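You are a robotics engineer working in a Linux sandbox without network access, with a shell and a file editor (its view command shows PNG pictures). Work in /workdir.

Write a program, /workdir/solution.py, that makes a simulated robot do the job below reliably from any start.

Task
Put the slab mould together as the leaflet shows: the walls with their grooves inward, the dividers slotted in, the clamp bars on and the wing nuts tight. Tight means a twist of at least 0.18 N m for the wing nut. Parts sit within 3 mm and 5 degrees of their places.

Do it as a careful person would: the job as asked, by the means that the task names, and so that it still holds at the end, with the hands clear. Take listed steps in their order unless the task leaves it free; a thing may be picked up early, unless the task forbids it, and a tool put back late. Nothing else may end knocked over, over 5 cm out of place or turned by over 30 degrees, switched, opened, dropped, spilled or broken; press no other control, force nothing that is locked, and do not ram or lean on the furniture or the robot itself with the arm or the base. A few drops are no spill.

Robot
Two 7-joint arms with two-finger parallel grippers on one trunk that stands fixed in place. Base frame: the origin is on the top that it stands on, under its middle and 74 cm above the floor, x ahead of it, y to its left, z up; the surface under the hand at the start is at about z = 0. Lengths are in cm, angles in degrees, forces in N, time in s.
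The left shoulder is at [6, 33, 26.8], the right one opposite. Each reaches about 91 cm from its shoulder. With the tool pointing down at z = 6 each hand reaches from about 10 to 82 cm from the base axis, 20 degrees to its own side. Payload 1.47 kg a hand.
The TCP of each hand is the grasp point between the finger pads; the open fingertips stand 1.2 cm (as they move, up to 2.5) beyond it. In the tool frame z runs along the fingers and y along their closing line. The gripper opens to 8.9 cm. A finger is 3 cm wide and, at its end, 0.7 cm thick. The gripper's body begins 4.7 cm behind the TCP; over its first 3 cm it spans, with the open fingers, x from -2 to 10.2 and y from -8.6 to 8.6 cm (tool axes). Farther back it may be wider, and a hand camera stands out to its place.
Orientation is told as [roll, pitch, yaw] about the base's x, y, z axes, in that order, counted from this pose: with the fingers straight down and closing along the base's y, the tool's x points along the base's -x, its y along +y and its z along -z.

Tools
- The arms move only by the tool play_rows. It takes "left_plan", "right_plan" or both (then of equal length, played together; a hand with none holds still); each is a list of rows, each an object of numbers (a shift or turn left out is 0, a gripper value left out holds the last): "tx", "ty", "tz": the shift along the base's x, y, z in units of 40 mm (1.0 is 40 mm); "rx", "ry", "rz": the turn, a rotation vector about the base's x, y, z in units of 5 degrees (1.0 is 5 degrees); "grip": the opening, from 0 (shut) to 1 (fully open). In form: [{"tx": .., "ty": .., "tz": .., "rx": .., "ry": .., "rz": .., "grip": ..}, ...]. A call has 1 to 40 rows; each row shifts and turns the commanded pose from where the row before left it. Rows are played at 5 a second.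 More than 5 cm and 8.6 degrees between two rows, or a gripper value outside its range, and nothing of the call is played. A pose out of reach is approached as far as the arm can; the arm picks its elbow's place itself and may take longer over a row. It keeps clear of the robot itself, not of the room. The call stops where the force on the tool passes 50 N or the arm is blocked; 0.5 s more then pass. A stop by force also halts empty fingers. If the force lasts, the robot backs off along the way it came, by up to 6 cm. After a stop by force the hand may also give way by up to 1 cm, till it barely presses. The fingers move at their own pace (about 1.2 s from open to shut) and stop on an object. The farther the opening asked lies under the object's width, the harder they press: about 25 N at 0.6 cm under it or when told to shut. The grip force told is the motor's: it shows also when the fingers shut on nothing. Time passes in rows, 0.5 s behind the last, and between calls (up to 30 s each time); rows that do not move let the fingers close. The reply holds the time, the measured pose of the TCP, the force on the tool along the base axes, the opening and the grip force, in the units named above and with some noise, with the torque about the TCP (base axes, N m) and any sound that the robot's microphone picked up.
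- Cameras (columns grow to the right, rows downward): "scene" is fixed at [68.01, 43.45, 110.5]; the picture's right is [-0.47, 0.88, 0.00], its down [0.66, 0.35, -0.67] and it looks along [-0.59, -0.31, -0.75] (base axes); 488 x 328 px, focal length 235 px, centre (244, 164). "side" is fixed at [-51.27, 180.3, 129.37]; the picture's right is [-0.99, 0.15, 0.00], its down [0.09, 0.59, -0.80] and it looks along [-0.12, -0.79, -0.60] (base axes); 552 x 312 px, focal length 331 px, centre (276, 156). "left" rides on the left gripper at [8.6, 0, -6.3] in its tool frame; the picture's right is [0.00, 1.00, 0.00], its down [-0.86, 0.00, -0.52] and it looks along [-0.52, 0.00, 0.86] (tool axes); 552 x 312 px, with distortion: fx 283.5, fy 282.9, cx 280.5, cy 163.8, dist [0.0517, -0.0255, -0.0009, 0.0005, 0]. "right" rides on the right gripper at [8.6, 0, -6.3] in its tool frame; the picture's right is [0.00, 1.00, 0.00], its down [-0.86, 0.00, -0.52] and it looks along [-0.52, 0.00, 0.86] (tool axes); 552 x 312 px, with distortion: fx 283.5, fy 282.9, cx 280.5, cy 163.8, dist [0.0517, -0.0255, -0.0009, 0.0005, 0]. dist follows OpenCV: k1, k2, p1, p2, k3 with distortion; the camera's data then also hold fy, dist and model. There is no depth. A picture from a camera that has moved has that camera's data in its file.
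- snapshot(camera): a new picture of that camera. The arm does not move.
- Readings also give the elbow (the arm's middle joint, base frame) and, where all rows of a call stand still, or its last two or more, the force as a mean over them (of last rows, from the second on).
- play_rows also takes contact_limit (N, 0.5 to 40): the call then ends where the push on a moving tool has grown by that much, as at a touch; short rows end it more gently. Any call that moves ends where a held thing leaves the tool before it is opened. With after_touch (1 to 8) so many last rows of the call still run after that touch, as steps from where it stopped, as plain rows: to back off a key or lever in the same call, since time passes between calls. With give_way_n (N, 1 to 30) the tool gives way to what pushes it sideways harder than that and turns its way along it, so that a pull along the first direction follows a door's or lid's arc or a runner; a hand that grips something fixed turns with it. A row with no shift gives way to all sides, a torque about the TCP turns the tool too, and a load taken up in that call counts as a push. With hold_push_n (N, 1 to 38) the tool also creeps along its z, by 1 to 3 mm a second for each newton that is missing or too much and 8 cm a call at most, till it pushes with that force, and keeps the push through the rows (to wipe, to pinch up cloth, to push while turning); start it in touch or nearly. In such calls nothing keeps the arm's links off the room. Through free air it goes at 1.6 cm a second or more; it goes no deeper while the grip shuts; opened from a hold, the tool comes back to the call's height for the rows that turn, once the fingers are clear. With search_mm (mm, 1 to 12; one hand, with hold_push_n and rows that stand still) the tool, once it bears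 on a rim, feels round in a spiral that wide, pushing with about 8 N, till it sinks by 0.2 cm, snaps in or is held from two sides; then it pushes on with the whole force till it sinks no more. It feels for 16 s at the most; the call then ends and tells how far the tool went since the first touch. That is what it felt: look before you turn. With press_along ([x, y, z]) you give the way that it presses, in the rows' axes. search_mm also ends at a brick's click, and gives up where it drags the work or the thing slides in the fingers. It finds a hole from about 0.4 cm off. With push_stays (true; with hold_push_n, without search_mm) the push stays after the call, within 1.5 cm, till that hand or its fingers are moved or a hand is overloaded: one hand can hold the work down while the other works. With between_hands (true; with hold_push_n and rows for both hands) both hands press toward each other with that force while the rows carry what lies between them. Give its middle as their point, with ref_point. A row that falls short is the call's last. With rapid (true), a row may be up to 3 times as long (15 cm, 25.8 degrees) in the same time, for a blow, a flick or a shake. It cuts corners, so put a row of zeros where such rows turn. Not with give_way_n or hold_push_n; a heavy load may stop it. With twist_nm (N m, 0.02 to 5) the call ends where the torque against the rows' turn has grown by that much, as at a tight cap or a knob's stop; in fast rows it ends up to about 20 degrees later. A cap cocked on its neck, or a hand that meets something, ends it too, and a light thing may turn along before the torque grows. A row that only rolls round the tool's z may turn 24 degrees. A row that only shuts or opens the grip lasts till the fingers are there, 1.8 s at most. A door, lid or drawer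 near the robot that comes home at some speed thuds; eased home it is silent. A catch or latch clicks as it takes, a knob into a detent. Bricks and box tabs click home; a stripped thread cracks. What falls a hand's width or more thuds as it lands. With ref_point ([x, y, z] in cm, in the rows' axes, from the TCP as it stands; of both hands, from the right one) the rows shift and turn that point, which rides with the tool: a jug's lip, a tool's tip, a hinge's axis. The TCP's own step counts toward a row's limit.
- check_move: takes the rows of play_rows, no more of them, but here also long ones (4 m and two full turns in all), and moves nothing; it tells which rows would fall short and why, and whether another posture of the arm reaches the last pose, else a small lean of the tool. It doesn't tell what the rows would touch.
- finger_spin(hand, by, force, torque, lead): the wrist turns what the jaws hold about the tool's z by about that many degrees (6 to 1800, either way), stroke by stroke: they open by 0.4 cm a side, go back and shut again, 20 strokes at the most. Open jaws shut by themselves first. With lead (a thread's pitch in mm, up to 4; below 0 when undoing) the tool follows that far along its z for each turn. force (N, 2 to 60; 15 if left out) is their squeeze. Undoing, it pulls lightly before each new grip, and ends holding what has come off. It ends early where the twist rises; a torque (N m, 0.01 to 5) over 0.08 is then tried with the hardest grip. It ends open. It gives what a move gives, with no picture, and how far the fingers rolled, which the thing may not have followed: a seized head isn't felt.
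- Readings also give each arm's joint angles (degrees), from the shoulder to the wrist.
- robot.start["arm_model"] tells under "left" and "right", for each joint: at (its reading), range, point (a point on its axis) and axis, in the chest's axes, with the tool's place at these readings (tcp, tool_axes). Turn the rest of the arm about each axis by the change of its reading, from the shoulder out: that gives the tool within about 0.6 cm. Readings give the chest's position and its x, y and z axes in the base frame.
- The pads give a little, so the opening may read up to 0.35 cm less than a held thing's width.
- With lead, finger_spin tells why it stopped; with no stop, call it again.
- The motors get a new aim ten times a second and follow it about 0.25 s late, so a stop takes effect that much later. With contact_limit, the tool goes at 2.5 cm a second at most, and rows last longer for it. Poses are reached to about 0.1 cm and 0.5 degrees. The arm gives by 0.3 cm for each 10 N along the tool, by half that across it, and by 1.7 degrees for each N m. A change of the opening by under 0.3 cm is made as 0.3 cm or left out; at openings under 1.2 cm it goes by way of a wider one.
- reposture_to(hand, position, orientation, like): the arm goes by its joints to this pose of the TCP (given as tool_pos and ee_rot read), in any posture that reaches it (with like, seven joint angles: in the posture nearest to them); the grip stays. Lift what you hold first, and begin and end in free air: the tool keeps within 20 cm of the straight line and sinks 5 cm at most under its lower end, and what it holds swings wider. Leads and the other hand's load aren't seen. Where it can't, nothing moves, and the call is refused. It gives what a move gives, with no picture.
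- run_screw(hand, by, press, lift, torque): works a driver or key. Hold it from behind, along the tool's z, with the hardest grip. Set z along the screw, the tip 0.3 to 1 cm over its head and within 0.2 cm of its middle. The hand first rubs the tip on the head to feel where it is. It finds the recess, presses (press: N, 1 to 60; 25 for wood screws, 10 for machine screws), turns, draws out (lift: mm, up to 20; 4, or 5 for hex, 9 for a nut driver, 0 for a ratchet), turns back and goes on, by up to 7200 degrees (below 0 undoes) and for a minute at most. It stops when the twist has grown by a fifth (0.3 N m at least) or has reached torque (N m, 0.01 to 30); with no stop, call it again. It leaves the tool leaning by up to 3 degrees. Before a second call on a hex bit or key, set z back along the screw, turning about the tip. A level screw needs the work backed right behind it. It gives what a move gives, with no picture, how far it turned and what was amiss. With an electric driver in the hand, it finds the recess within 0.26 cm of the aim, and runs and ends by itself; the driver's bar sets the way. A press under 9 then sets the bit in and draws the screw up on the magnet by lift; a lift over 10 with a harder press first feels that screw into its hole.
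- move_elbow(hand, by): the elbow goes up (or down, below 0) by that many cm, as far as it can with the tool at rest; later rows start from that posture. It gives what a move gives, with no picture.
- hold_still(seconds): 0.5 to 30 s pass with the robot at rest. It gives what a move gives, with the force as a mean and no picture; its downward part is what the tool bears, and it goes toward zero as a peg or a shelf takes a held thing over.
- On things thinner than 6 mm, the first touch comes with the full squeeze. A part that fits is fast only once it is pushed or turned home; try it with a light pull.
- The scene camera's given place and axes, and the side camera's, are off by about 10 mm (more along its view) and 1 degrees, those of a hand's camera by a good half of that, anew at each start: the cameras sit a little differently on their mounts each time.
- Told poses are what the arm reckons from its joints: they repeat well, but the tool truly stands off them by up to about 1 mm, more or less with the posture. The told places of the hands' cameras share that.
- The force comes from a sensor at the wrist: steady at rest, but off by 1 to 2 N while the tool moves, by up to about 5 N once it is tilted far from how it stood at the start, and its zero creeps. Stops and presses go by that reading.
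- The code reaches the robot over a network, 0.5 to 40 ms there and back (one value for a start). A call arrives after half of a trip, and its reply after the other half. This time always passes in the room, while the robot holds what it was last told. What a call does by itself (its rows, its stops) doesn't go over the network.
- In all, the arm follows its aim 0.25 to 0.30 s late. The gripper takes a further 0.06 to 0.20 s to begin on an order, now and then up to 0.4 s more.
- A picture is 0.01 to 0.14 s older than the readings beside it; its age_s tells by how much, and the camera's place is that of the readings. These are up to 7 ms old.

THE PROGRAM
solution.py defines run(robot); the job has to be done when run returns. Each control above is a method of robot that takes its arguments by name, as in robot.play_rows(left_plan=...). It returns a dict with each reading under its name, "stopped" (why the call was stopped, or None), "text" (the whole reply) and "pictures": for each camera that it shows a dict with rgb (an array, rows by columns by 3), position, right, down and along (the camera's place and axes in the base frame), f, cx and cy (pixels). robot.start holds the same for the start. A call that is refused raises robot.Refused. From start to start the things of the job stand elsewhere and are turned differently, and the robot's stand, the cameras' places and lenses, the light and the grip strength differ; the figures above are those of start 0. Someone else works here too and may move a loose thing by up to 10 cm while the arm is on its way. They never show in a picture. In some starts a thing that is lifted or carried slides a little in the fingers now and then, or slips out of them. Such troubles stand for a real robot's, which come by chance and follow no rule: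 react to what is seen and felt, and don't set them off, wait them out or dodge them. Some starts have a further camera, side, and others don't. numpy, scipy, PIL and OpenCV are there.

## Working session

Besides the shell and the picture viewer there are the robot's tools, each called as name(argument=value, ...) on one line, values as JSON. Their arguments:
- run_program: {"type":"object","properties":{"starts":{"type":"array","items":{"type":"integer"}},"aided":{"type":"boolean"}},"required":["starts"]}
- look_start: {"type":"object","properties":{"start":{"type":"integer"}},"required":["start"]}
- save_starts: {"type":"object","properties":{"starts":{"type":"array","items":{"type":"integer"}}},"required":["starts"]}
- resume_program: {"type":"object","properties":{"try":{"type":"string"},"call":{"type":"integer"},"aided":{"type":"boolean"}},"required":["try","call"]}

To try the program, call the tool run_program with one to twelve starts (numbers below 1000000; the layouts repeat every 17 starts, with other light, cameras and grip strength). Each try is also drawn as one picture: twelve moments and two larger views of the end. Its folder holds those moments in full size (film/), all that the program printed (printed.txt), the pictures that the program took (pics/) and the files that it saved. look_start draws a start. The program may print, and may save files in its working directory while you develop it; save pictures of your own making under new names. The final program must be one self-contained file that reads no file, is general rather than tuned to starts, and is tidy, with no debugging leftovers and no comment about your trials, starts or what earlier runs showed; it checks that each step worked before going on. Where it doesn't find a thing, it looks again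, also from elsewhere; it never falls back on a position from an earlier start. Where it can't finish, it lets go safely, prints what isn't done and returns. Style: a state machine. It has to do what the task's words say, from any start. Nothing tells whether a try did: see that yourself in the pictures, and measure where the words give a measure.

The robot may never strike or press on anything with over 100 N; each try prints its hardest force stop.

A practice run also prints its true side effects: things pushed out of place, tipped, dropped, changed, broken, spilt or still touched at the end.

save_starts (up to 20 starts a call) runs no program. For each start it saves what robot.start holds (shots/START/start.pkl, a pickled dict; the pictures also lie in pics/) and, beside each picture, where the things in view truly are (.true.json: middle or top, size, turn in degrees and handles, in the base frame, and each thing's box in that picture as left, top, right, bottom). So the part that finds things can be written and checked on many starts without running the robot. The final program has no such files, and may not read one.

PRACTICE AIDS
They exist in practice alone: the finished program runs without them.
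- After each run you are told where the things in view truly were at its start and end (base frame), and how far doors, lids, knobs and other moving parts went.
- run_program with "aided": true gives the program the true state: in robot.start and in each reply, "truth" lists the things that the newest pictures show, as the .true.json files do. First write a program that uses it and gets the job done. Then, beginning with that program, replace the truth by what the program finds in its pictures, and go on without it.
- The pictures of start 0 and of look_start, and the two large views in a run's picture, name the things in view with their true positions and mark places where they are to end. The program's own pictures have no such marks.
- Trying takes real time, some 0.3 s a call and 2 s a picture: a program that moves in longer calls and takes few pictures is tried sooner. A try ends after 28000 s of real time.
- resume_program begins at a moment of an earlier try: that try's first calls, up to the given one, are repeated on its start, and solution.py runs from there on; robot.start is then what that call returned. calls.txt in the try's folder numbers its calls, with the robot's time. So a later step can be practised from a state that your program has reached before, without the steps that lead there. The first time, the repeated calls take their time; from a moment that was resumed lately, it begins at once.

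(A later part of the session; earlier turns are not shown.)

```bash
cd /workdir && cat src/a_head.py src/b_boxes.py src/c_arm.py
```

```text
"""Assembles the slab mould: long walls, short walls, dividers, clamp bars and wing nuts.

Lengths are in cm and angles in degrees. The job runs as a state machine (class Job).
"""
import contextlib
import functools
import itertools
import math

import cv2
import numpy as np
from scipy.spatial.transform import Rotation

HANDS = ("left", "right")
X, Y, Z = np.eye(3)
TOOL_DOWN = np.diag([-1.0, 1.0, -1.0])


class Trouble(Exception):
    """A step did not work; the state machine decides how to go on."""


class Refusal(Trouble):
    """The robot would not carry out a call."""


class MouldMoved(Trouble):
    """The mould is not where it was thought to be."""


class Missing(Trouble):
    """A part is not where it was thought to be; it was last known near a point."""

    def __init__(self, text, kind, point):
        super().__init__(text)
        self.kind, self.point = kind, point


# ---------------------------------------------------------------- poses

def spin(vector):
    """Rotation matrix of a rotation vector in degrees."""
    return cv2.Rodrigues(np.radians(np.asarray(vector, float)))[0]


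def spin_of(matrix):
    """Rotation vector in degrees of a rotation matrix."""
    return Rotation.from_matrix(matrix).as_rotvec(degrees=True)


def wrap(angle, period=360.0):
    return (angle + period / 2) % period - period / 2


def heading(vector):
    return math.degrees(math.atan2(vector[1], vector[0]))


def direction(angle):
    return np.array([math.cos(math.radians(angle)), math.sin(math.radians(angle)), 0.0])


def unit(vector):
    return vector / np.linalg.norm(vector)


class Pose:
    """A rigid placement: position p and axes R (as columns)."""

    def __init__(self, p=(0, 0, 0), R=None):
        self.p = np.array(p, float)
        self.R = np.eye(3) if R is None else np.array(R, float)

    def __matmul__(self, other):
        return Pose(self.p + self.R @ other.p, self.R @ other.R)

    def __call__(self, points):
        return np.asarray(points, float) @ self.R.T + self.p

    def local(self, points):
        return (np.asarray(points, float) - self.p) @ self.R

    def inv(self):
        return Pose(-self.p @ self.R, self.R.T)

    def moved(self, shift):
        return Pose(self.p + shift, self.R)

    def raised(self, height):
        return self.moved(height * Z)

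    def backed(self, distance):
        """This pose, drawn back along its own z."""
        return self.moved(-distance * self.R[:, 2])

    def at_height(self, height):
        return self.raised(height - self.p[2])

    def turned(self, vector, about=None):
        """This pose turned by a rotation vector (outer axes) about a point."""
        about = self.p if about is None else np.asarray(about, float)
        turn = spin(vector)
        return Pose(about + turn @ (self.p - about), turn @ self.R)

    def gap(self, other):
        """Shift and turn (outer axes) that lead from this pose to the other."""
        return other.p - self.p, spin_of(other.R @ self.R.T)

    @property
    def yaw(self):
        return heading(self.R[:, 0])


def flat(x, y, z=0.0, yaw=0.0):
    return Pose((x, y, z), spin(yaw * Z))


def tool_axes(yaw, pitch=0.0, roll=0.0):
    return spin(yaw * Z) @ spin(pitch * Y) @ spin(roll * X) @ TOOL_DOWN


# ---------------------------------------------------------------- boxes

class Boxes:
    """A set of boxes in any orientation; they stand for all that can hide or hit something."""

    def __init__(self, centres=(), axes=(), halves=()):
        self.centres = np.reshape(centres, (-1, 3)).astype(float)
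        self.axes = np.reshape(axes, (-1, 3, 3)).astype(float)
        self.halves = np.reshape(halves, (-1, 3)).astype(float)

    @staticmethod
    def spanning(*spans):
        """Upright boxes, each given as (x0, x1, y0, y1, z0, z1)."""
        ends = np.reshape(spans, (-1, 3, 2))
        return Boxes(ends.mean(2), [np.eye(3)] * len(ends), np.abs(ends[..., 1] - ends[..., 0]) / 2)

    @staticmethod
    def rod(start, end, radius, overhang=0.0):
        along = unit(end - start)
        across = unit(np.cross(along, X if abs(along[2]) > 0.9 else Z))
        return Boxes((start + end) / 2, np.c_[along, across, np.cross(along, across)],
                     (np.linalg.norm(end - start) / 2 + overhang, radius, radius))

    @staticmethod
    def column(x, y, radius, low, high):
        """A round column, as three boxes that make a hexagon."""
        return Boxes([(x, y, (low + high) / 2)] * 3, [spin(60 * turn * Z) for turn in range(3)],
                     [(radius, 0.58 * radius, (high - low) / 2)] * 3)

    def __add__(self, other):
        return Boxes(np.r_[self.centres, other.centres], np.r_[self.axes, other.axes],
                     np.r_[self.halves, other.halves])

    def placed(self, pose):
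        return Boxes(pose(self.centres), pose.R @ self.axes, self.halves)

    def grown(self, margin):
        return Boxes(self.centres, self.axes, self.halves + margin)

    def above(self, height):
        """The boxes that reach over a height."""
        tall = self.corners()[..., 2].max(1) > height
        return Boxes(self.centres[tall], self.axes[tall], self.halves[tall])

    def corners(self):
        signs = np.array([(x, y, z) for x in (-1, 1) for y in (-1, 1) for z in (-1, 1)])
        return self.centres[:, None] + (signs * self.halves[:, None]) @ self.axes.transpose(0, 2, 1)

    def distance(self, other):
        """Lower bound of the gap between two sets (separating axes); below 0 they overlap."""
        if not len(self.centres) or not len(other.centres):
            return math.inf
        between = other.centres[None] - self.centres[:, None]
        outside = np.maximum(np.abs(np.einsum("abi,bij->abj", between, other.axes)) - other.halves, 0)
        rough = np.linalg.norm(outside, axis=2)
        a, b = np.nonzero(rough - np.linalg.norm(self.halves, axis=1)[:, None] <= rough.min())
        ours, theirs = self.axes[a].transpose(0, 2, 1), other.axes[b].transpose(0, 2, 1)
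        crossed = np.cross(ours[:, :, None], theirs[:, None]).reshape(-1, 9, 3)
        lengths = np.linalg.norm(crossed, axis=2, keepdims=True)
        tests = np.concatenate([ours, theirs, np.where(lengths > 1e-3, crossed / np.maximum(lengths, 1e-3), Z)], 1)
        apart = np.abs(tests @ between[a, b, :, None])
        apart -= np.abs(tests @ self.axes[a]) @ self.halves[a, :, None]
        apart -= np.abs(tests @ other.axes[b]) @ other.halves[b, :, None]
        return float(apart.max(1).min())

    def hide(self, points, eye, slack=0.0):
        """Which points lie behind a box as seen from the eye, by more than the slack."""
        rays = points - eye
        last = 1 - slack / np.linalg.norm(rays, axis=1)
        hidden = np.zeros(len(points), bool)
        for centre, axes, half in zip(self.centres, self.axes, self.halves):
            start, way = (eye - centre) @ axes, rays @ axes + 1e-9
            low, high = (-half - start) / way, (half - start) / way
            enter, leave = np.minimum(low, high).max(1), np.maximum(low, high).min(1)
            hidden |= (enter < leave) & (enter > 0) & (enter < last)
        return hidden


def joined(sets):
    return sum(sets, Boxes())


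BENCH = Boxes.spanning((-200, 200, -200, 200, -10, -0.25))

# ---------------------------------------------------------------- arms

FULL_OPEN = 8.87
CAMERA_AT = np.array([8.6, 0.0, -6.3])
CAMERA_SLANT = 31.2
CAMERA_ALONG = spin(-CAMERA_SLANT * Y) @ Z
LOST = "left the tool"
FOLDED = 179.0  # with the elbow bent further than this, the arm has to swing it out sideways


def finger_reach(opening):
    """How far the fingertips stand beyond the TCP at this opening."""
    return float(np.interp(opening, [0, 1.3, 2.7, 4.0, 5.0, 6.2, 7.5, 8.87],
                           [2.47, 2.53, 2.52, 2.44, 2.32, 2.09, 1.73, 1.24]))


def finger_boxes(opening):
    tip, pad, spans = finger_reach(opening), opening / 2, []
    for side in (1, -1):
        spans += [(-1.55, 1.55, side * pad, side * (pad + 0.7), tip - 5.0, tip),
                  (-1.0, 1.0, side * pad, side * (pad + 1.3), tip - 5.0, tip - 1.1),
                  (-1.7, 1.7, side * max(pad - 0.3, 0), side * (pad + 3.0), -4.7, tip - 4.3)]
    return Boxes.spanning(*spans)


def gripper_boxes(opening, body_margin=0.0):
    """The fingers, the gripper's body, and the camera on its bracket, in the tool's frame."""
    knuckle = 6.0 + 0.29 * opening
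    body = Boxes.spanning((-1.9, 1.9, 0.9 - knuckle, knuckle - 0.9, -5.6, -4.7), (-2.1, 2.1, -knuckle, knuckle, -9.0, -5.6),
                          (-3.0, 3.0, -5.6, 5.6, -10.0, -7.0), (-3.8, 3.8, -5.6, 5.6, -17.0, -10.0))
    camera = Boxes(CAMERA_AT - 1.9 * CAMERA_ALONG, spin(-CAMERA_SLANT * Y), (1.35, 1.35, 1.35))
    bracket = Boxes.rod(np.array([3.0, 0, -12.0]), CAMERA_AT - 3.0 * CAMERA_ALONG, 0.7)
    return finger_boxes(opening) + (body + camera + bracket).grown(body_margin)


class Chain:
    """Kinematics of one arm."""

    def __init__(self, model, chest):
        self.zero = np.array(model["at"], float)
        self.limits = np.array(model["range"], float)
        self.points = chest(model["point"])
        self.axes = np.array(model["axis"], float) @ chest.R.T
        self.axes /= np.linalg.norm(self.axes, axis=1)[:, None]
        axes = Rotation.from_matrix(np.array(model["tool_axes"], float).T).as_matrix()
        self.tool = chest @ Pose(model["tcp"], axes)
        self.shoulder = self.points[0]
        self.sense = np.sign(self.axes[0, 2])

    def frames(self, joints):
        """The tool's pose, and a point and the axis of every joint."""
        R, p = np.eye(3), np.zeros(3)
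        points, axes = [], []
        for point, axis, angle in zip(self.points, self.axes, joints - self.zero):
            points.append(R @ point + p)
            axes.append(R @ axis)
            R = R @ spin(axis * angle)
            p = points[-1] - R @ point
        return Pose(p, R) @ self.tool, np.array(points), np.array(axes)

    def links(self, joints):
        """Boxes around the upper arm, the forearm and the wrist."""
        tool, points, _ = self.frames(joints)
        return (Boxes.rod(points[1], points[2], 8.0, 5.0) + Boxes.rod(points[3], points[4], 7.5, 5.0)
                + Boxes.rod(points[4], points[6], 5.5, 4.5) + Boxes.rod(points[6], tool(-16 * Z), 4.2))

    def solve(self, pose, loosely=False):
        """Elbow-up joint angles for a tool pose, or None where it is out of reach."""
        azimuth = heading(pose.p - 25 * pose.R[:, 2] - self.shoulder)
        side = pose.R[:, 1]
        roll = (heading(side) - 90 - azimuth) % 360 if abs(side[2]) < 0.7 else \
            (heading(-pose.R[:, 0]) - azimuth) % 360
        joints = np.array([self.sense * azimuth, 0, 0, 115, 0, 65, self.sense * (180 - roll)])
        free = [0, 1, 3, 4, 5, 6]
        for _ in range(40):
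            tool, points, axes = self.frames(joints)
            shift, turn = tool.gap(pose)
            error = np.r_[shift, 20 * np.radians(turn)]
            if np.linalg.norm(error) < 0.02:
                joints[6] = wrap(joints[6])
                return joints if loosely or self.margin(joints) > 0 else None
            jacobian = np.c_[np.cross(axes, tool.p - points), 20 * axes].T[:, free]
            step = np.degrees(jacobian.T @ np.linalg.solve(jacobian @ jacobian.T + 0.3 * np.eye(6), error))
            joints[free] += step * min(1.0, 20 / np.abs(step).max())
        return None

    def arc(self, first, last):
        """The tool's poses on the way from one set of joint angles to another, without the ends."""
        distance = np.linalg.norm(self.frames(last)[0].p - self.frames(first)[0].p)
        count = math.ceil(max(np.abs(last - first).max() / 10, distance / 4, 1))
        return [self.frames(joints)[0] for joints in np.linspace(first, last, count + 1)[1:-1]]

    @staticmethod
    def folding(joints):
        """The bend of the elbow; a forearm that is rolled sideways comes nearer to the shoulder."""
        return joints[3] + 7 * abs(math.sin(math.radians(joints[4])))

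    def margin(self, joints):
        """Degrees left to the nearest joint limit, to a stretched elbow or wrist, or to a fully folded elbow."""
        above = np.delete(self.limits[:, 1] - joints, 3)
        return min((joints - self.limits[:, 0]).min(), above.min(), joints[3] - 27, joints[5] - 3,
                   19 + 3 * (FOLDED - self.folding(joints)))


def row(shift=(0, 0, 0), turn=(0, 0, 0), opening=None):
    values = dict(zip(("tx", "ty", "tz", "rx", "ry", "rz"),
                      [float(v) / 4 for v in shift] + [float(v) / 5 for v in turn]))
    if opening is not None:
        values["grip"] = float(np.clip(opening / FULL_OPEN, 0, 1))
    return values


def rows_between(start, end, step=3.0, turn_step=7.5):
    shift, turn = start.gap(end)
    count = max(1, math.ceil(max(np.linalg.norm(shift) / step, np.linalg.norm(turn) / turn_step)))
    return [row(shift / count, turn / count)] * count


def roll_rows(angle, step):
    """Rows that turn the tool about the vertical."""
    count = max(1, math.ceil(abs(angle) / step))
    return [row(turn=angle / count * Z)] * count


class Link:
    """The robot and its newest readings."""

    def __init__(self, robot):
        self.robot = robot
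        self.reading = dict(robot.start)

    def call(self, name, **arguments):
        try:
            reply = getattr(self.robot, name)(**arguments)
        except self.robot.Refused as refusal:
            raise Refusal(f"{name} was refused: {refusal}") from None
        self.reading.update(reply)
        return reply


class Arm:
    """Moves of one hand."""

    def __init__(self, link, hand):
        self.link, self.hand = link, hand
        start = link.robot.start
        chest = Pose(start["chest position"], Rotation.from_matrix(np.array(start["chest axes"]).T).as_matrix())
        self.chain = Chain(start["arm_model"][hand], chest)
        column = functools.partial(Boxes.column, *self.chain.shoulder[:2])
        self.stem = column(6.4, 0, 1.5) + column(5.0, 0, 33)
        self.pedestal = self.stem + column(7.5, 15, 33)
        self.held, self.held_width = None, 0.0
        self.balked = False
        self.eye = Eye()

    def read(self, name):
        return np.array(self.link.reading[f"{self.hand}_{name}"], float)

    @property
    def pose(self):
        turn = Rotation.from_euler("xyz", self.read("ee_rot"), degrees=True).as_matrix()
        return Pose(self.read("tool_pos"), turn @ TOOL_DOWN)

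    @property
    def opening(self):
        return float(self.read("gripper_width"))

    @property
    def hand_boxes(self):
        """The gripper and what it holds, in the tool's frame."""
        return gripper_boxes(self.opening) + (self.held.boxes if self.held else Boxes())

    def boxes(self, margin=0.0):
        """The whole arm as it stands now, with a margin round its links."""
        links = self.chain.links(self.read("joint angles")).grown(margin)
        return self.pedestal + links + self.hand_boxes.placed(self.pose)

    def check_hold(self, stopped=None):
        if self.held and (self.opening < self.held_width / 2 or LOST in (stopped or "")):
            kind, self.held = self.held.kind, None
            raise Missing(f"the {kind.name} slipped out of the {self.hand} hand", kind, self.pose.p)

    def play(self, rows, **options):
        """Plays rows; returns why they were stopped, or None."""
        for first in range(0, len(rows), 40):
            stopped = self.link.call("play_rows", **{f"{self.hand}_plan": rows[first:first + 40]}, **options)["stopped"]
            self.check_hold(stopped)
            if stopped:
                return stopped
        return None

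    def line(self, goal, step=3.0):
        """A straight move through free air."""
        self.follow([goal], step)

    def follow(self, path, step=3.0):
        """Moves through a list of poses in free air; a thing that was only touched may be taken for a lost one once."""
        for _ in range(2):
            legs = zip([self.pose] + path, path)
            stopped = self.play([each for start, end in legs for each in rows_between(start, end, step)] + [row()])
            if LOST not in (stopped or ""):
                break
        shift, turn = self.pose.gap(path[-1])
        if stopped or np.linalg.norm(shift) > 0.6 or np.linalg.norm(turn) > 2:
            raise Trouble(f"the {self.hand} hand did not arrive: {stopped or 'it fell short'}")

    def straighten(self):
        """Brings the elbow back over the arm where it has wandered off sideways without need."""
        plain = self.chain.solve(self.pose)
        if plain is not None and self.chain.folding(plain) < FOLDED:
            elbows = [self.chain.frames(joints)[1][2:4] for joints in (plain, self.read("joint angles"))]
            if np.linalg.norm(elbows[0] - elbows[1], axis=1).max() > 4:
                with contextlib.suppress(Refusal):
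                    self.reposture(self.pose)

    def reposture(self, goal):
        """Goes to a pose by the joints, into the elbow-up posture."""
        joints = self.chain.solve(goal)
        if joints is None:
            raise Trouble(f"a pose is out of the {self.hand} hand's reach")
        angles = Rotation.from_matrix(goal.R @ TOOL_DOWN).as_euler("xyz", degrees=True)
        self.link.call("reposture_to", hand=self.hand, position=goal.p.tolist(),
                       orientation=angles.tolist(), like=joints.tolist())
        self.check_hold()

    def set_opening(self, opening):
        self.held = None
        self.play([row(opening=opening), row()])
        return self.opening

    def shut(self):
        """Shuts the fingers; returns the width of what they hold."""
        self.play([row(opening=0), row()])
        return self.opening

    def release(self, opening, distance=7):
        """Opens the fingers and draws them back."""
        self.set_opening(opening)
        self.line(self.pose.backed(distance))

    def take(self, thing):
        """Notes a thing as held; the pads have centred it and turned it square to them."""
        pose = self.pose.inv() @ thing.pose
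        side = max(np.r_[pose.R.T, -pose.R.T], key=lambda axis: axis[1])
        pose = pose.turned(np.degrees(np.cross(side, Y)), about=2 * Z)
        self.held = Thing(thing.kind, pose.moved(-pose(thing.kind.middle)[1] * Y))
        self.held_width = self.opening

    @property
    def load(self):
        """The held part where it is in the room."""
        return Thing(self.held.kind, self.pose @ self.held.pose)

    def wrench(self):
        """Force and torque on the tool at rest."""
        self.play([row()] * 3)
        return self.read("contact_force"), self.read("wrist_torque")

    def twist(self, count):
        """The torque about the vertical on the tool at rest, as the mean of some readings."""
        readings = []
        for _ in range(count):
            self.play([row()])
            readings.append(self.read("wrist_torque")[2])
        return np.mean(readings)

    def feel(self, shift, limit=3.0, step=0.15):
        """Moves until the tool touches something; tells whether it did."""
        shift = np.asarray(shift, float)
        count = max(1, math.ceil(np.linalg.norm(shift) / step))
        return self.play([row(shift / count)] * count, contact_limit=limit) is not None

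    def settle(self, goal, reach=0.03, turn=0.09, tilt=0.13):
        """Brings the tool very near a pose.

        The arm comes to rest up to half a control step from its aim, and differently after each
        little excursion; so it makes excursions until the reading is good.
        """
        stages = ((lambda s, t: np.linalg.norm(t[:2]) < tilt, np.zeros(3), goal.R @ [0.9, 0.9, 0]),
                  (lambda s, t: abs(t[2]) < turn, np.zeros(3), 1.3 * Z),
                  (lambda s, t: np.linalg.norm(s[:2]) < reach and abs(s[2]) < 0.08, 0.5 * Z, np.zeros(3)))
        for stage, (good, away, twist) in enumerate(stages):
            for attempt in range(14):
                shift, angles = self.pose.gap(goal)
                if good(shift, angles):
                    break
                gain = 1.0 if attempt == 0 else 0.45
                angles = angles * ([1, 1, 1], [0, 0, 1], [0, 0, 0])[stage]
                lift = away if stage else 0.3 * Z
                self.play([row(lift + gain * shift, twist + gain * angles), row(-lift, -twist), row()])


def looking_at(point, distance, yaw, slant):
    """The tool pose from which the hand camera looks at a point, so many degrees off the vertical."""
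    R = tool_axes(yaw, CAMERA_SLANT - slant)
    return Pose(np.asarray(point, float) - R @ (CAMERA_AT + distance * CAMERA_ALONG), R)
```

```bash
cd /workdir && cat src/d_parts.py src/fa_mould.py
```

```text
# ---------------------------------------------------------------- the parts

PLATE_TOP = 2.0
FLOOR_TOP = 2.6
RIM = 7.0
STUD_TOP = 9.4
THREAD_TOP = 8.8
THREAD_PITCH = 0.1
STUDS = [(x, y) for x in (9.0, -9.0) for y in (11.0, -11.0)]
RAIL_AT, RAIL_WIDTH = 9.845, 0.76
HOLDER_TOP = 0.8
GROOVE_DEPTH = 0.4
CELL = 2.87

# Mixes of red, green and blue in which a top face is brighter than what lies beside it.
WHITE_TINT = np.array([0.0, 0.3, 1.0])
WOOD_TINT = np.array([1.0, 0.0, -0.6])
BLUE_TINT = np.array([-1.2, 1.0, 0.7])
RED_TINT = np.array([1.0, -1.0, 0.0])


def sides_of(corners):
    return zip(corners, corners[1:] + corners[:1])


def rectangle(x0, x1, y0, y1):
    return [(x0, y0), (x1, y0), (x1, y1), (x0, y1)]


class Outline:
    """Points along the edges of faces that are level in a frame.

    Each face is (corners anticlockwise, z, depth of its flank, tint, radius of its edges).
    The gaps are points at which a groove or a slot breaks the faces.
    """

    def __init__(self, faces, frame=Pose(), gaps=()):
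        samples = []
        for corners, z, *looks in faces:
            for start, end in sides_of(corners):
                start, end = frame(np.r_[start, z]), frame(np.r_[end, z])
                length, along = np.linalg.norm(end - start), unit(end - start)
                count = max(1, round(length / (0.06 if length < 1.5 else 0.15 if length < 3 else 0.25)))
                for at in (np.arange(count) + 0.5) * length / count:
                    samples.append((start + at * along, along, min(at, length - at), *looks))
        self.points, self.along, self.inset, self.depth, self.tint, self.radius = map(np.array, zip(*samples))
        self.normal = frame.R[:, 2]
        self.gaps = frame(np.reshape(gaps, (-1, 3)))
        self.outward = np.cross(self.along, self.normal)

    def seen_from(self, eye):
        """Where the rounded edges show to an eye."""
        rays = eye - self.points
        angle = np.minimum(np.arctan2(rays @ self.normal, -(rays * self.outward).sum(1)), 1.15)[:, None]
        return self.points - self.radius[:, None] * ((1 - np.sin(angle)) * self.outward
                                                     + (1 - np.cos(angle)) * self.normal)


def prism(loops, thickness, tint, frame, gaps=(), radius=0.07):
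    """Outlines of the four long sides of a flat shape, whose loops lie in a frame's middle plane."""
    half, outlines = max(y for _, y in loops[0]), []
    for _ in range(2):
        outlines.append(Outline([(loop, thickness / 2, thickness, tint, radius) for loop in loops], frame,
                                [(x, y, thickness / 2) for x, y in gaps]))
        runs = [rectangle(end[0], start[0], -thickness / 2, thickness / 2)
                for start, end in sides_of(loops[0]) if start[1] == end[1] == half]
        outlines.append(Outline([(run, half, 2 * half, tint, radius) for run in runs], frame @ Pose(R=spin(-90 * X)),
                                [(x, share * thickness, half) for x, y in gaps if y > 0 for share in (-0.2, 0.2)]))
        loops = [[(x, -y) for x, y in loop[::-1]] for loop in loops]
        gaps = [(x, -y) for x, y in gaps]
        frame = frame @ Pose(R=spin(180 * X))
    return outlines


def notched(length, width, thickness, notches, depth, tint, frame):
    """Outlines of a block with notches, given as (place, width), in its +y side."""
    top = width / 2
    corners = [(-length / 2, top), (-length / 2, -top), (length / 2, -top), (length / 2, top)]
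    for place, gap in sorted(notches, reverse=True):
        high, low = place + gap / 2, place - gap / 2
        corners += [(high, top), (high, top - depth), (low, top - depth), (low, top)]
    gaps = [(place, top - share * depth) for place, _ in notches for share in (0.4, 0.6)]
    return prism([corners], thickness, tint, frame, gaps)


class Kind:
    """The shape of a part: x along its length, z up, the origin in the middle of its foot."""

    def __init__(self, name, size, outlines, half_turns=(), boxes=None, grooves=()):
        self.name, self.outlines, self.grooves = name, outlines, grooves
        self.size = np.array(size, float)
        self.length, self.width, self.height = size
        self.middle = self.height / 2 * Z
        self.boxes = boxes or Boxes(self.middle, np.eye(3), self.size / 2)
        self.symmetries = [Pose()] + [Pose().turned(180 * axis, self.middle) for axis in half_turns]


def wall(name, length, grooves):
    """A wall whose grooves face its +y."""
    outlines = notched(length, 1.2, 5.0, grooves, GROOVE_DEPTH, WOOD_TINT, Pose(2.5 * Z))
    return Kind(name, (length, 1.2, 5.0), outlines, [Y],
                grooves=[(place, 0.6 - GROOVE_DEPTH, 0) for place, _ in grooves])


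def divider(name, length, slots, slots_face):
    frame = Pose(2.2 * Z, spin(90 * slots_face * X))
    outlines = notched(length, 4.4, 0.4, [(place, 0.52) for place in slots], 2.2, BLUE_TINT, frame)
    return Kind(name, (length, 0.4, 4.4), outlines, [Z])


def clamp_bar():
    holes = [[(x + 0.33 * math.cos(a), -0.33 * math.sin(a)) for a in np.arange(12) * math.pi / 6] for x in (-11, 11)]
    shape = rectangle(-12.2, 12.2, -1.1, 1.1)
    return Kind("clamp bar", (24.4, 2.2, 1.2), prism([shape] + holes, 1.2, RED_TINT, Pose(0.6 * Z)), [X, Y, Z])


def wing_nut():
    boxes = Boxes.spanning((-0.8, 0.8, -0.75, 0.75, 0, 1.1), (-1.77, 1.77, -0.18, 0.18, 0.5, 2.1))
    return Kind("wing nut", (3.54, 0.37, 2.1), [], [Z], boxes)


def nut_pieces():
    """Corners of a wing nut's hub and of its two wings."""
    wing = [(0.75, 0.3), (1.2, 0.3), (1.72, 0.62), (1.76, 1.85), (1.5, 2.1), (1.0, 2.1), (0.85, 1.9), (0.6, 1.1)]
    hub = [radius * direction(angle) + z * Z for radius, z in ((0.87, 0), (0.6, 1.1)) for angle in range(0, 360, 45)]
    return np.array([hub] + [[(side * x, y, z) for x, z in wing for y in (0.16, -0.16)] for side in (1, -1)])


def mould_base():
    ledges = [(-7.475, 7.475, y - RAIL_WIDTH / 2, y + RAIL_WIDTH / 2) for y in (-RAIL_AT, RAIL_AT)]
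    ledges += [(x - 0.44, x + 0.44, y - 0.98, y + 0.98) for x in (-11.315, 11.315) for y in (-8.8, 8.8)]
    levels = [((-12.165, 12.165, -12.36, 12.36), 0.0, PLATE_TOP, WOOD_TINT, 0.15),
              ((-8.345, 8.345, -8.145, 8.145), PLATE_TOP, FLOOR_TOP, WHITE_TINT, 0.07)]
    levels += [(ledge, PLATE_TOP, PLATE_TOP + 0.8, WOOD_TINT, 0.07) for ledge in ledges]
    spans = [span + (low, high) for span, low, high, _, _ in levels]
    spans += [(x - 0.3, x + 0.3, y - 0.3, y + 0.3, PLATE_TOP, STUD_TOP) for x, y in STUDS]
    faces = [(rectangle(*span), high, high - low, tint, radius) for span, low, high, tint, radius in levels]
    return Kind("base", (24.4, 24.8, PLATE_TOP), [Outline(faces)], [Z], Boxes.spanning(*spans))


BASE = mould_base()
LONG_WALL = wall("long wall", 21.6, [(-9.0, 1.32), (-CELL, 0.52), (CELL, 0.52), (9.0, 1.32)])
SHORT_WALL = wall("short wall", 17.08, [(0.0, 0.52)])
TWO_SLOT = divider("two-slot divider", 17.48, [-CELL, CELL], 1)
ONE_SLOT = divider("one-slot divider", 17.08, [0.0], -1)
BAR = clamp_bar()
NUT = wing_nut()
NUT_PIECES = nut_pieces()


class Thing:
    """A part, where it is, and the views in which it was found there."""

    def __init__(self, kind, pose):
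        self.kind, self.pose = kind, pose
        self.views = []

    def relabel(self, axes=np.diag(Z)):
        """Of the poses that look the same, takes the one nearest to given axes, or else the most upright one."""
        poses = [self.pose @ symmetry for symmetry in self.kind.symmetries]
        self.pose = max(poses, key=lambda pose: round((pose.R * axes).sum(), 3))

    @property
    def stance(self):
        """The level frame in the part's middle."""
        return flat(*self.middle, self.pose.yaw)

    @property
    def boxes(self):
        return self.kind.boxes.placed(self.pose)

    @property
    def middle(self):
        return self.pose(self.kind.middle)

    @property
    def outline(self):
        """The outline of the side that faces up."""
        return max(self.kind.outlines, key=lambda outline: self.pose.R[2] @ outline.normal)


# ---------------------------------------------------------------- the mould

STROKE_OPENING, STROKE_LIFT = 4.4, 4.0


class Place:
    """Where a part belongs on the base.

    From the entry height down to its home, it has only a fine play. Just beside the entry it finds a level rest.
    """

    def __init__(self, kind, pose, entry):
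        self.kind, self.pose, self.entry = kind, pose, entry
        self.home = THREAD_TOP if kind is NUT else pose.p[2]
        self.rest = pose(-3 * np.sign(pose.p[1]) * Y) if kind is NUT else pose.at_height(entry)(-0.7 * Y)
        self.turns = range(0, 360, 30) if kind is NUT else (0,) if kind.grooves else (0, 180)
        self.sweep = range(0, -211, -30) if kind is NUT else (0,)
        self.thing = None


def leaflet_steps():
    """The places of the parts, step by step as the leaflet shows them."""
    return [[Place(LONG_WALL, flat(0, 8.8 * side, PLATE_TOP, 90 + 90 * side), PLATE_TOP + 0.8) for side in (1, -1)],
            [Place(SHORT_WALL, flat(9.0 * side, 0, PLATE_TOP, 90 * side), RIM) for side in (1, -1)],
            [Place(TWO_SLOT, flat(0, 0, FLOOR_TOP), RIM)],
            [Place(ONE_SLOT, flat(CELL * side, 0, FLOOR_TOP, 90), RIM) for side in (1, -1)],
            [Place(BAR, flat(9.0 * side, 0, RIM, 90), STUD_TOP) for side in (1, -1)],
            [Place(NUT, flat(x, y, RIM + BAR.height), STUD_TOP) for x, y in STUDS]]


class Mould:
    """The base and the parts that have been put on it. Each wing nut is tried for tightness twice, crosswise."""

    def __init__(self, pose):
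        self.base = Thing(BASE, pose)
        self.level = 0.0
        self.steps = leaflet_steps()
        self.untried = [self.steps[-1][corner] for corner in (0, 3, 1, 2)] * 2

    @property
    def places(self):
        return [place for step in self.steps for place in step]

    @property
    def things(self):
        return [self.base] + [place.thing for place in self.places if place.thing]

    def open_places(self):
        """The empty places of the first step that isn't done."""
        return next(filter(None, ([place for place in step if not place.thing] for step in self.steps)), [])

    def target(self, place, turn=0):
        """The pose for a part, lined up with the grooves that take its ends."""
        pose = self.base.pose @ place.pose.turned(turn * Z)
        grooves = [thing.pose(groove) for thing in self.things for groove in thing.kind.grooves]
        ends = pose(np.outer((-0.5, 0.5), place.kind.length * X))
        near = [groove for end in ends for groove in grooves if np.linalg.norm((groove - end)[:2]) < 0.5]
        if len(near) != 2:
            return pose
        return flat(*np.mean(near, 0)[:2], pose.p[2], heading(near[1] - near[0]))

    def move_to(self, pose):
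        """Notes that the base stands at another pose, with all that is on it."""
        motion = pose @ self.base.pose.inv()
        for thing in self.things:
            thing.pose = motion @ thing.pose

    def measure(self, views, scenery, doubt=1.0):
        """Fits the mould to new views, as a whole and then part by part; returns the parts that don't show."""
        things = [Thing(thing.kind, thing.pose.raised(self.level - self.base.pose.p[2])) for thing in self.things]
        scenery = [thing for thing in scenery if thing not in self.things]
        whole = Group(things, (doubt, doubt, 0.08, 0.07, 0.07, 3 * doubt))
        fit(views, [whole], scenery)
        log('  mould q %.2f n %d' % (whole.quality, whole.seen.sum()), whole.total, whole.spread)
        if whole.quality < 0.5:
            raise MouldMoved("the mould is not where it was")
        singles = [Group([thing], (0.05, 0.05, 0, 0, 0, 0.2)) for thing in things if thing.kind.outlines]
        fit(views, singles, scenery, reaches=(2, 1.5))
        log('   singles', [(g.things[0].kind.name[:5], round(g.quality, 2), int(g.seen.sum()), g.total[[0, 1, 5]].round(3).tolist()) for g in singles])
        for known, thing in zip(self.things, things):
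            height = known.pose.p[2] - self.base.pose.p[2] + things[0].pose.p[2]
            thing.pose = flat(*thing.pose.p[:2], height, thing.pose.yaw)
        for known, thing in zip(self.things, things):
            known.pose = thing.pose
        return [self.things[things.index(group.things[0])] for group in singles
                if group.seen.sum() > 40 and group.quality < 0.4]

    def contains(self, place, thing):
        """Whether a part sits in a place; a wing nut need only be on its stud."""
        target = self.target(place)
        if thing.kind is NUT:
            return thing.pose.R[2, 2] > 0.9 and np.all(np.abs(thing.pose.p - target.p) < (0.35, 0.35, 1.0))
        gaps = [(thing.pose @ symmetry).gap(target) for symmetry in thing.kind.symmetries]
        return any(np.linalg.norm(shift) < 0.25 and np.linalg.norm(turn) < 3 for shift, turn in gaps)
```

```bash
cd /workdir && cat src/g_room.py src/ga_grips.py
```

```text
# ---------------------------------------------------------------- keeping clear

TRUNK = Boxes.column(0, 0, 5.6, 0, 5) + Boxes.column(0, 0, 5.0, 5, 16) + Boxes.column(0, 0, 2.5, 16, 100)
WRIST_MARGIN = 10.0
DETOUR = np.array([25, 20, 0, 25, 20, 25, 40])
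LEVERS = np.array([0.8, 0.9, 0, 0.7, 0.4, 0.5, 0.3])  # cm that the hand moves for a degree of each joint


def descent(height, end):
    """Poses straight down from a height to a pose, without that."""
    return [end.at_height(z) for z in np.arange(height, end.p[2] + 0.1, -4.0)]


class Room:
    """What stands around the arms, and ways that keep clear of it."""

    def __init__(self, arms):
        self.arms = arms
        self.fixtures, self.other_work = Boxes(), Boxes()
        self.mould, self.loose, self.free_spots = None, [], []
        self.chance = np.random.default_rng(0)

    @property
    def things(self):
        return (self.mould.things if self.mould else []) + self.loose

    def other(self, arm):
        return self.arms[1 - self.arms.index(arm)]

    def obstacles(self, arm, without=(), other_arm=True):
        """Everything that this arm could hit; the other arm may be left out if it is to be parked."""
        other = self.other(arm)
        boxes = BENCH + TRUNK + self.fixtures + self.other_work + joined(t.boxes for t in self.things if t not in without)
        boxes += other.pedestal + Boxes.column(*other.chain.shoulder[:2], 12.5, 17, 36)
        return boxes + other.boxes(1.5) if other_arm else boxes

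    @staticmethod
    def clearance(arm, joints, hand_boxes, obstacles):
        hand = hand_boxes.placed(arm.chain.frames(joints)[0])
        return min(hand.distance(obstacles + arm.stem.grown(0.4)), arm.chain.links(joints).distance(obstacles) + 1.0)

    def gap(self, arm, pose, hand_boxes, obstacles, wrist_margin=WRIST_MARGIN):
        """Clearance of an arm with its tool at a pose; minus infinity where it can't get there."""
        joints = arm.chain.solve(pose)
        if joints is None or arm.chain.margin(joints) < wrist_margin:
            return -math.inf
        return self.clearance(arm, joints, hand_boxes, obstacles)

    def effort(self, arm, pose, opening, thing=None, approach=7):
        """How awkward it is to come down to a pose with the fingers open; infinite where it can't be done."""
        hand, obstacles = gripper_boxes(opening, 0.7), self.obstacles(arm, [thing], other_arm=False)
        if any(self.gap(arm, via, hand, obstacles) < 0.1 for via in (pose, pose.raised(2.5))):
            return math.inf
        clearance = self.gap(arm, pose.backed(approach), hand, obstacles)
        if clearance < 0.5:
            return math.inf
        joints = arm.chain.solve(pose)
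        return max(0, 30 - arm.chain.margin(joints)) / 6 + max(0, 3 - clearance) / 2 + abs(joints[3] - 120) / 60

    @staticmethod
    def within_reach(arm, pose):
        """The pose, drawn toward the shoulder if it would stretch the arm."""
        inward = unit((arm.chain.shoulder - pose.p) * [1, 1, 0])
        for pull in np.arange(0, 20, 1.5):
            joints = arm.chain.solve(pose.moved(pull * inward))
            if joints is not None and joints[3] > 36:
                return pose.moved(pull * inward)
        return pose

    @staticmethod
    def plain_routes(arm, goal):
        """Straight to the goal; or up, across and down, the lowest first."""
        start, chain = arm.pose, arm.chain
        arc = chain.arc(chain.solve(start, loosely=True), chain.solve(goal))
        shares = np.linspace(0, 1, len(arc) + 2)[1:-1]
        chord = [Pose(start.p + share * (goal.p - start.p), via.R) for share, via in zip(shares, arc)]
        inward = [via.moved(12 * math.sin(math.pi * share) * unit((chain.shoulder - via.p) * [1, 1, 0]))
                  for share, via in zip(shares, arc)]
        yield [], chord, []
        for height, track in itertools.product(np.arange(max(start.p[2], goal.p[2]), 52, 4.0), (chord, arc, inward)):
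            yield descent(height, start)[::-1], [via.at_height(height) for via in track], descent(height, goal)

    def winding_route(self, first, last, is_free):
        """Joint angles along a free way, or None: two trees of paths grow toward each other from its ends."""
        def branches(path, aim):
            count = math.ceil(np.linalg.norm((aim - path[-1]) * LEVERS) / 2.5)
            steps = list(itertools.takewhile(is_free, np.linspace(path[-1], aim, count + 1)[1:]))
            return [path + steps[:length] for length in range(len(steps) + 1)], len(steps) == count

        def grow(tree, aim):
            paths, arrived = branches(min(tree, key=lambda path: np.linalg.norm((aim - path[-1]) * LEVERS)), aim)
            tree += paths[1:]
            return paths[-1], arrived

        trees = [[first]], [[last]]
        for attempt in range(300):
            side = attempt % 2
            around = first + self.chance.random() * (last - first)
            ours, _ = grow(trees[side], around + self.chance.normal(size=7) * DETOUR * min(1.3, 0.5 + attempt / 60))
            theirs, met = grow(trees[1 - side], ours[-1])
            if met:
                route = theirs + ours[-2::-1] if side else ours + theirs[-2::-1]
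                for _ in range(25):
                    start, end = sorted(self.chance.integers(len(route), size=2))
                    paths, arrived = branches(route[:start + 1], route[end])
                    route = paths[-1] + route[end + 1:] if arrived else route
                return route[1:-1]
        return None

    def way(self, arm, goal):
        """Poses that lead safely to the goal, each with its clearance. After a balk, a winding way comes first."""
        obstacles, hand, chain = self.obstacles(arm), arm.hand_boxes, arm.chain
        first, last = chain.solve(arm.pose, loosely=True), chain.solve(goal)
        if first is None or last is None:
            raise Trouble(f"a pose is out of the {arm.hand} hand's reach")
        ends = [(end.p, self.clearance(arm, joints, hand, obstacles) - 0.3) for end, joints in ((arm.pose, first), (goal, last))]

        def plain(need):
            for route in self.plain_routes(arm, goal):
                leasts = min(need, ends[0][1]), need, min(need, ends[1][1])
                vias = [(self.within_reach(arm, via), least) for stretch, least in zip(route, leasts) for via in stretch]
                if all(self.gap(arm, via, hand, obstacles, 2) >= least for via, least in vias):
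                    joints = [first] + [chain.solve(via) for via, _ in vias] + [last]
                    if np.abs(np.diff(joints, axis=0)).max() < 45:
                        return joints[1:-1]
            return None

        def winding(need):
            def is_free(joints):
                point = chain.frames(joints)[0].p
                least = min(need, *(slack + 0.1 * np.linalg.norm(point - end) for end, slack in ends))
                return (chain.margin(joints) >= min(5, chain.margin(first), chain.margin(last))
                        and joints[5] >= min(20, first[5], last[5]) and self.clearance(arm, joints, hand, obstacles) >= least)
            return self.winding_route(first, last, is_free)

        for need, search in itertools.product((2.0, 0.8), (winding, plain) if arm.balked else (plain, winding)):
            route = search(need)
            log('   way', arm.hand, search.__name__, need, route and len(route)) if search is winding or need < 2 else None
            if route is not None:
                return [(chain.frames(via)[0], self.clearance(arm, via, hand, obstacles)) for via in route] + [(goal, 0.0)]
        raise Trouble(f"no free way was found for the {arm.hand} hand")

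    def go(self, arm, goal):
        """Moves along a free way, in legs between which the elbow is brought back."""
        way, leg = self.way(arm, goal), []
        arm.balked = True
        for via, gap in way:
            leg.append(via)
            if via is goal or len(leg) >= 7 and gap > 4:
                arm.follow(leg)
                if via is not goal:
                    arm.straighten()
                leg = []
        arm.balked = False

    def back_out(self, arm):
        """Feels a hand up and toward its own side of the room, after a move that went wrong."""
        if arm.pose.p[2] < 18:
            arm.feel((18 - arm.pose.p[2]) * Z, limit=10, step=0.5)
        if arm.balked:
            home = arm.chain.shoulder + 36 * unit((arm.pose.p - arm.chain.shoulder) * [1, 1, 0])
            arm.feel(6 * unit(home - arm.pose.p), limit=10, step=0.5)
        arm.straighten()

    def park(self, arm):
        """Takes an arm out of the other's way, as far to its own side as the room allows."""
        side = np.sign(arm.chain.shoulder[1])
        hand, obstacles = arm.hand_boxes, self.obstacles(arm)
        for azimuth in side * np.array([85, 65, 45, 25, 5, -15, -30, -45]):
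            for radius in (32, 26):
                goal = Pose(arm.chain.shoulder * [1, 1, 0] + radius * direction(azimuth) + 34 * Z,
                            tool_axes(azimuth + 180))
                if np.linalg.norm(goal.p - arm.pose.p) < 1:
                    return
                if self.gap(arm, goal, hand, obstacles) > 3:
                    with contextlib.suppress(Trouble):
                        return self.go(arm, goal)
        raise Trouble(f"no place was found to park the {arm.hand} arm")

    def view(self, arm):
        """A new picture of this arm's camera."""
        picture = arm.link.call("snapshot", camera=arm.hand)["pictures"][arm.hand]
        fingers = finger_boxes(arm.opening).grown(0.15).placed(arm.pose)
        return View(picture, arm.eye, TRUNK + self.other(arm).boxes() + arm.pedestal + fingers)

    def viewpoints(self, arm, point, distance, count, slants=(CAMERA_SLANT, 15, 45, 0, 55)):
        """Up to so many safe poses from which the camera sees a point, spread round it."""
        hand = arm.hand_boxes
        obstacles = self.obstacles(arm, other_arm=False)
        screens = self.fixtures + TRUNK + arm.pedestal + self.other(arm).pedestal
        azimuth, poses = heading(point - arm.chain.shoulder), []
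        for roll in range(20, 341, 20):
            for slant in slants:
                pose = looking_at(point, distance, azimuth + roll, slant)
                if (self.gap(arm, pose, hand, obstacles, 17) > 2.5
                        and not screens.hide(point[None], pose(CAMERA_AT))[0]):
                    poses.append(pose)
                    break
        picks = sorted({int((index + 0.5) * len(poses) / count) for index in range(count)})
        poses = [poses[index] for index in picks] if poses else []
        return poses if (arm.pose.yaw + 180 - azimuth) % 360 < 180 else poses[::-1]

    def views_from(self, arm, poses):
        """Pictures from those of the poses that can be reached."""
        views = []
        if poses:
            self.park(self.other(arm))
        for pose in poses:
            with contextlib.suppress(Trouble):
                self.go(arm, pose)
                views.append(self.view(arm))
        return views


# ---------------------------------------------------------------- grips

class Grip:
    """A way to hold a part: the tool's pose in the part's frame, the width held and the opening before.

    A low grip needs the fingertips just above what the part lies on.
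    """

    def __init__(self, pose, width, opening, cost, low=False, symmetry=Pose()):
        self.pose, self.width, self.opening, self.cost, self.low = pose, width, opening, cost, low
        self.symmetry = symmetry

    def mirrored(self, symmetry):
        return Grip(symmetry @ self.pose, self.width, self.opening, self.cost, self.low, symmetry)

    def fits(self, width):
        return max(self.width - 0.4, 0.15) < width < self.width + 0.35

    def leaves_room_for(self, other):
        """Whether a second hand can hold the part at the same time, and come and go."""
        if self.pose.R[:, 2] @ other.pose.R[:, 2] < -0.75:
            return False
        ours, theirs = (joined(gripper_boxes(grip.opening).placed(grip.pose.backed(back)) for back in (0, 4))
                        for grip in (self, other))
        return ours.distance(theirs) > 0.45


def side_grips(kind, quarters, offsets, leans):
    """Grips from the long sides of a part, off its middle toward the camera, with the tool's pitch and roll."""
    grips = []
    for quarter, yaw, offset, (pitch, roll) in itertools.product(quarters, (0, 180), offsets, leans):
        width, height = (kind.height, kind.width) if quarter % 180 else (kind.width, kind.height)
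        opening, R = width + (1.0 if roll else 1.5), tool_axes(yaw, pitch, roll)
        lowest = min(0.2, height / 4) + 1.5 * abs(R[2, 0]) + (opening / 2 + 0.7) * abs(R[2, 1])
        if lowest < 0.85 * height:
            tip = (max(height - 2.7, lowest) - height / 2) * Z - offset * direction(yaw)
            pose = Pose(kind.middle, spin(quarter * X)) @ Pose(tip, R).backed(finger_reach(width))
            cost = abs(pitch) / 8 + (pitch < 0) + abs(roll) / 3 + abs(offset - offsets[0]) / 3
            grips.append(Grip(pose, width, opening, cost, low=height < 1 or roll != 0))
    return grips


def nut_grips(nut, twists, pitches, offsets):
    """Grips from above on a nut as it lies; without a twist the fingers close on the ends of its wings.

    Leaning fingers take it with their low corners, and then hold the hub better than the wings.
    """
    corners, hub, grips = nut.pose(NUT_PIECES.reshape(-1, 3)), nut.pose(0.7 * Z), []
    for twist, pitch, offset in itertools.product(twists, pitches, offsets):
        yaw = nut.pose.yaw + 90 + twist
        across, R = (corners - hub) @ direction(yaw + 90), tool_axes(yaw, pitch)
        shift = (offset - np.clip(0.035 * pitch, -1.15, 1.15)) * direction(yaw)
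        shift += (across.max() + across.min()) / 2 * direction(yaw + 90)
        tip = Pose(hub + shift, R).at_height(max(corners[:, 2].min(), -0.1) + 0.12 + 1.5 * abs(R[2, 0]))
        cost = abs(offset) / 2 + (pitch / 16) ** 2 * (1.5 if abs(wrap(twist, 180)) < 35 else 1)
        width = np.ptp(across)
        grips.append(Grip(nut.pose.inv() @ tip.backed(finger_reach(width)), width, width + 1.0, cost, low=True))
    return grips


SEATING_GRIPS = {kind: side_grips(kind, [0], offsets, [(pitch, 0) for pitch in (0, 12, -12, 24)]) for kind, offsets in (
    (LONG_WALL, (1.6, 4.0)), (SHORT_WALL, (1.5, 4.0)), (TWO_SLOT, (1.5, 4.0)), (ONE_SLOT, (2.4, 4.5)), (BAR, (4.6, 7.0)))}
SEATING_GRIPS[NUT] = [Grip(Pose(1.3 * Z, TOOL_DOWN).backed(finger_reach(NUT.width)), NUT.width, 1.5, 0.0)]
RAIL_GRIPS = [Grip(Pose((0, side * RAIL_AT, PLATE_TOP + 0.2), tool_axes(yaw)).backed(finger_reach(RAIL_WIDTH)),
                   RAIL_WIDTH, RAIL_WIDTH + 0.65, 0.0) for side in (1, -1) for yaw in (0, 180)]


def passing_grips(kind, leans):
    """Grips from all sides and all along a part, for a hand that only passes it on."""
    far = kind.length / 2 - 2.2
    return side_grips(kind, range(0, 360, 90), (3.5, far, 0, -3.5, -far), leans)


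# ---------------------------------------------------------------- planning

SLIDE = 4.0


class Hold:
    """One hand's share in moving a part. The hand that seats it has a place, and the turn that the part gets there."""

    def __init__(self, arm, grip, cost, place=None, turn=0):
        self.arm, self.grip, self.cost, self.place, self.turn = arm, grip, cost, place, turn

    def mirrored(self, symmetry):
        return Hold(self.arm, self.grip.mirrored(symmetry), self.cost, self.place, self.turn)


class Plan:
    """How a part gets to its place: the holds, and its poses where two hands meet.

    A plan with a spot only lays the part down again, with the tool at that pose.
    """

    def __init__(self, thing, holds, meetings=(), spot=None):
        self.thing, self.holds, self.meetings, self.spot = thing, list(holds), list(meetings), spot


def cheapest_first(holds):
    return sorted((hold for hold in holds if hold.cost < math.inf), key=lambda hold: hold.cost)


class Planner:
    """Chooses hands and grips."""

    def __init__(self, room):
        self.room = room
        self.failed_picks = []

    def pick_cost(self, arm, grip, thing):
        pose = thing.pose @ grip.pose
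        if pose.R[2, 2] > -0.5:
            return math.inf
        failures = sum(np.linalg.norm(pose.p - other.p) < 1.2 and (pose.R * other.R).sum() > 2.9 for other in self.failed_picks)
        return grip.cost + 3 * failures + 6 * (1 + pose.R[2, 2]) + self.room.effort(arm, pose, grip.opening, thing)

    def picks(self, thing, grips):
        return cheapest_first(Hold(arm, grip, self.pick_cost(arm, grip, thing)) for arm in self.room.arms for grip in grips)

    def puts(self, places, thing=None):
        """All the holds with which a part can be seated in one of the places."""
        @functools.cache
        def effort(arm, grip, place, turn):
            opening, approach = (STROKE_OPENING, STROKE_LIFT) if place.kind is NUT else (grip.opening, 7)
            return self.room.effort(arm, self.room.mould.target(place, turn) @ grip.pose, opening, thing, approach)

        return cheapest_first(
            Hold(arm, grip, grip.cost + max(effort(arm, grip, place, (turn + more) % 360) for more in place.sweep), place, turn)
            for arm in self.room.arms for place in places for grip in SEATING_GRIPS[place.kind] for turn in place.turns)

    def plan(self, places, things):
        """The simplest plan that brings one of the things to one of the places, or None."""
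        puts = self.puts(places)
        direct = []
        for thing in things:
            thing.relabel()
            for pick in self.picks(thing, SEATING_GRIPS[thing.kind]):
                direct += [(pick.cost + put.cost - pick.grip.cost, Plan(thing, [put])) for put in puts
                           if put.arm is pick.arm and put.grip is pick.grip]
        if direct:
            return min(direct, key=lambda each: each[0])[1]
        ways = (self.pass_nut, self.set_aside) if places[0].kind is NUT else (self.pass_once, self.pass_twice)
        return next(filter(None, (way(thing, puts) for way in ways for thing in things)), None)

    def relay(self, thing, chains, tries=12):
        """A plan for the cheapest chain of holds whose hands can meet."""
        chains = (chain for chain in sorted(chains, key=lambda chain: sum(hold.cost for hold in chain))
                  if all(giver.grip.leaves_room_for(taker.grip) for giver, taker in zip(chain, chain[1:])))
        meeting = functools.cache(lambda giver, taker: self.meeting(thing, giver, taker))
        for chain in itertools.islice(chains, tries):
            if all(meeting(*pair) for pair in zip(chain, chain[1:])):
                return Plan(thing, chain, [meeting(*pair) for pair in zip(chain, chain[1:])])
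        return None

    @staticmethod
    def takers(puts):
        """For each hand and grip its best put, on every side of the part that is alike."""
        best = {(put.arm, put.grip): put for put in puts[::-1]}
        return [put.mirrored(symmetry) for put in best.values() for symmetry in put.place.kind.symmetries]

    def any_picks(self, thing):
        leans = [(0, 0), (24, 0), (-24, 0), (0, 12), (0, -12), (0, 18), (0, -18)]
        return self.picks(thing, passing_grips(thing.kind, leans))[:16]

    def pass_once(self, thing, puts, picks=None):
        pairs = itertools.product(self.any_picks(thing) if picks is None else picks, self.takers(puts))
        return self.relay(thing, [(pick, put) for pick, put in pairs if pick.arm is not put.arm])

    def pass_twice(self, thing, puts):
        between = [Hold(arm, grip, grip.cost) for arm in self.room.arms for grip in passing_grips(thing.kind, [(0, 0)])]
        chains = []
        for pick in self.any_picks(thing)[:6]:
            seconds = [hold for hold in between if hold.arm is not pick.arm and pick.grip.leaves_room_for(hold.grip)]
            chains += [(pick, second, put) for second in seconds for put in self.takers(puts)
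                       if put.arm is pick.arm and put.grip.cost < 2]
        return self.relay(thing, chains, 24)

    def pass_nut(self, nut, puts):
        return self.pass_once(nut, puts, self.picks(nut, nut_grips(nut, (0, 180), (0, 12, -12), (0, 0.5, -0.5, 0.9, -0.9))))

    def set_aside(self, nut, _):
        """A plan that takes a nut however it can be had, and lays it where either hand can take it from all sides."""
        grips = nut_grips(nut, range(0, 360, 15), (0, 14, -14, 23, -23, 30, -30, 38, -36, 46), (0, 0.5, -0.5))
        picks = self.picks(nut, grips)
        options = []
        for spot in self.room.free_spots if picks else []:
            poses = [Pose(spot + 0.1 * Z, tool_axes(yaw)).backed(finger_reach(0)) for yaw in range(0, 360, 30)]
            efforts = {arm: np.array([self.room.effort(arm, pose, 5.0, nut) for pose in poses]) for arm in self.room.arms}
            worst = sum(min(9, each.reshape(2, -1).min(0).max()) for each in efforts.values())
            options += [(worst + effort, pose) for effort, pose in zip(efforts[picks[0].arm], poses)]
        cost, pose = min(options, key=lambda each: each[0], default=(math.inf, None))
        return Plan(nut, picks[:1], spot=pose) if cost < math.inf else None

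    def best_slide(self):
        """The shift of the empty base that leaves the fewest places out of both hands' reach."""
        base, best = self.room.mould.base, (math.inf, None)
        start, around = base.pose, self.room.fixtures + joined(thing.boxes for thing in self.room.loose)
        for way in np.zeros(3), Y, -Y, X, -X:
            base.pose = start @ Pose(SLIDE * way)
            if best[0] > 0 and (not way.any() or base.boxes.distance(around) > 0.5):
                count = sum(not self.puts([place]) for place in self.room.mould.places)
                best = min(best, (count, base.pose.p - start.p), key=lambda each: each[0])
        base.pose = start
        return best[1]

    def meeting(self, thing, giver, taker):
        """A pose of a part in which both hands can hold it, low and not over the mould; None if there is none."""
        wrists = [hold.grip.pose(-20 * Z) for hold in (giver, taker)]
        up = -unit(giver.grip.pose.R[:, 2] + taker.grip.pose.R[:, 2])
        side = unit(np.cross(up, wrists[0] - wrists[1]))
        upright = Pose((giver.grip.pose.p + taker.grip.pose.p) / 2, np.c_[np.cross(side, up), side, up]).inv()
        facing = heading(giver.arm.chain.shoulder - taker.arm.chain.shoulder)
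        mould = self.room.mould.base.pose.p

        def awkwardness(option):
            x, y, z, swing = option
            over_mould = max(0, 21 - math.hypot(x - mould[0], y - mould[1]))
            return z / 8 + abs(swing) / 60 + over_mould / 4 + np.linalg.norm((x, y) - thing.middle[:2]) / 40

        @functools.cache
        def clear(arm):
            return self.room.obstacles(arm, [thing], other_arm=False)

        options = itertools.product((24, 32, 40), range(-28, 29, 8), (11, 17, 25), (0, 25, -25, 50, -50, 80, -80))
        for x, y, z, swing in sorted(options, key=awkwardness):
            pose = flat(x, y, z, facing + swing) @ upright
            if thing.kind.boxes.placed(pose).distance(clear(giver.arm)) < 3:
                continue
            bodies = []
            for hold in (giver, taker):
                tool, hand = pose @ hold.grip.pose, gripper_boxes(hold.grip.opening)
                if any(self.room.gap(hold.arm, via, hand, clear(hold.arm), 17) < 2.5 for via in (tool, tool.backed(7))):
                    break
                bodies.append((hold.arm.chain.links(hold.arm.chain.solve(tool)), hand.placed(tool)))
            else:
                (links, hand), (other_links, other_hand) = bodies
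                if min(links.distance(other_links + other_hand), hand.distance(other_links)) > 2:
                    return pose
        return None
```

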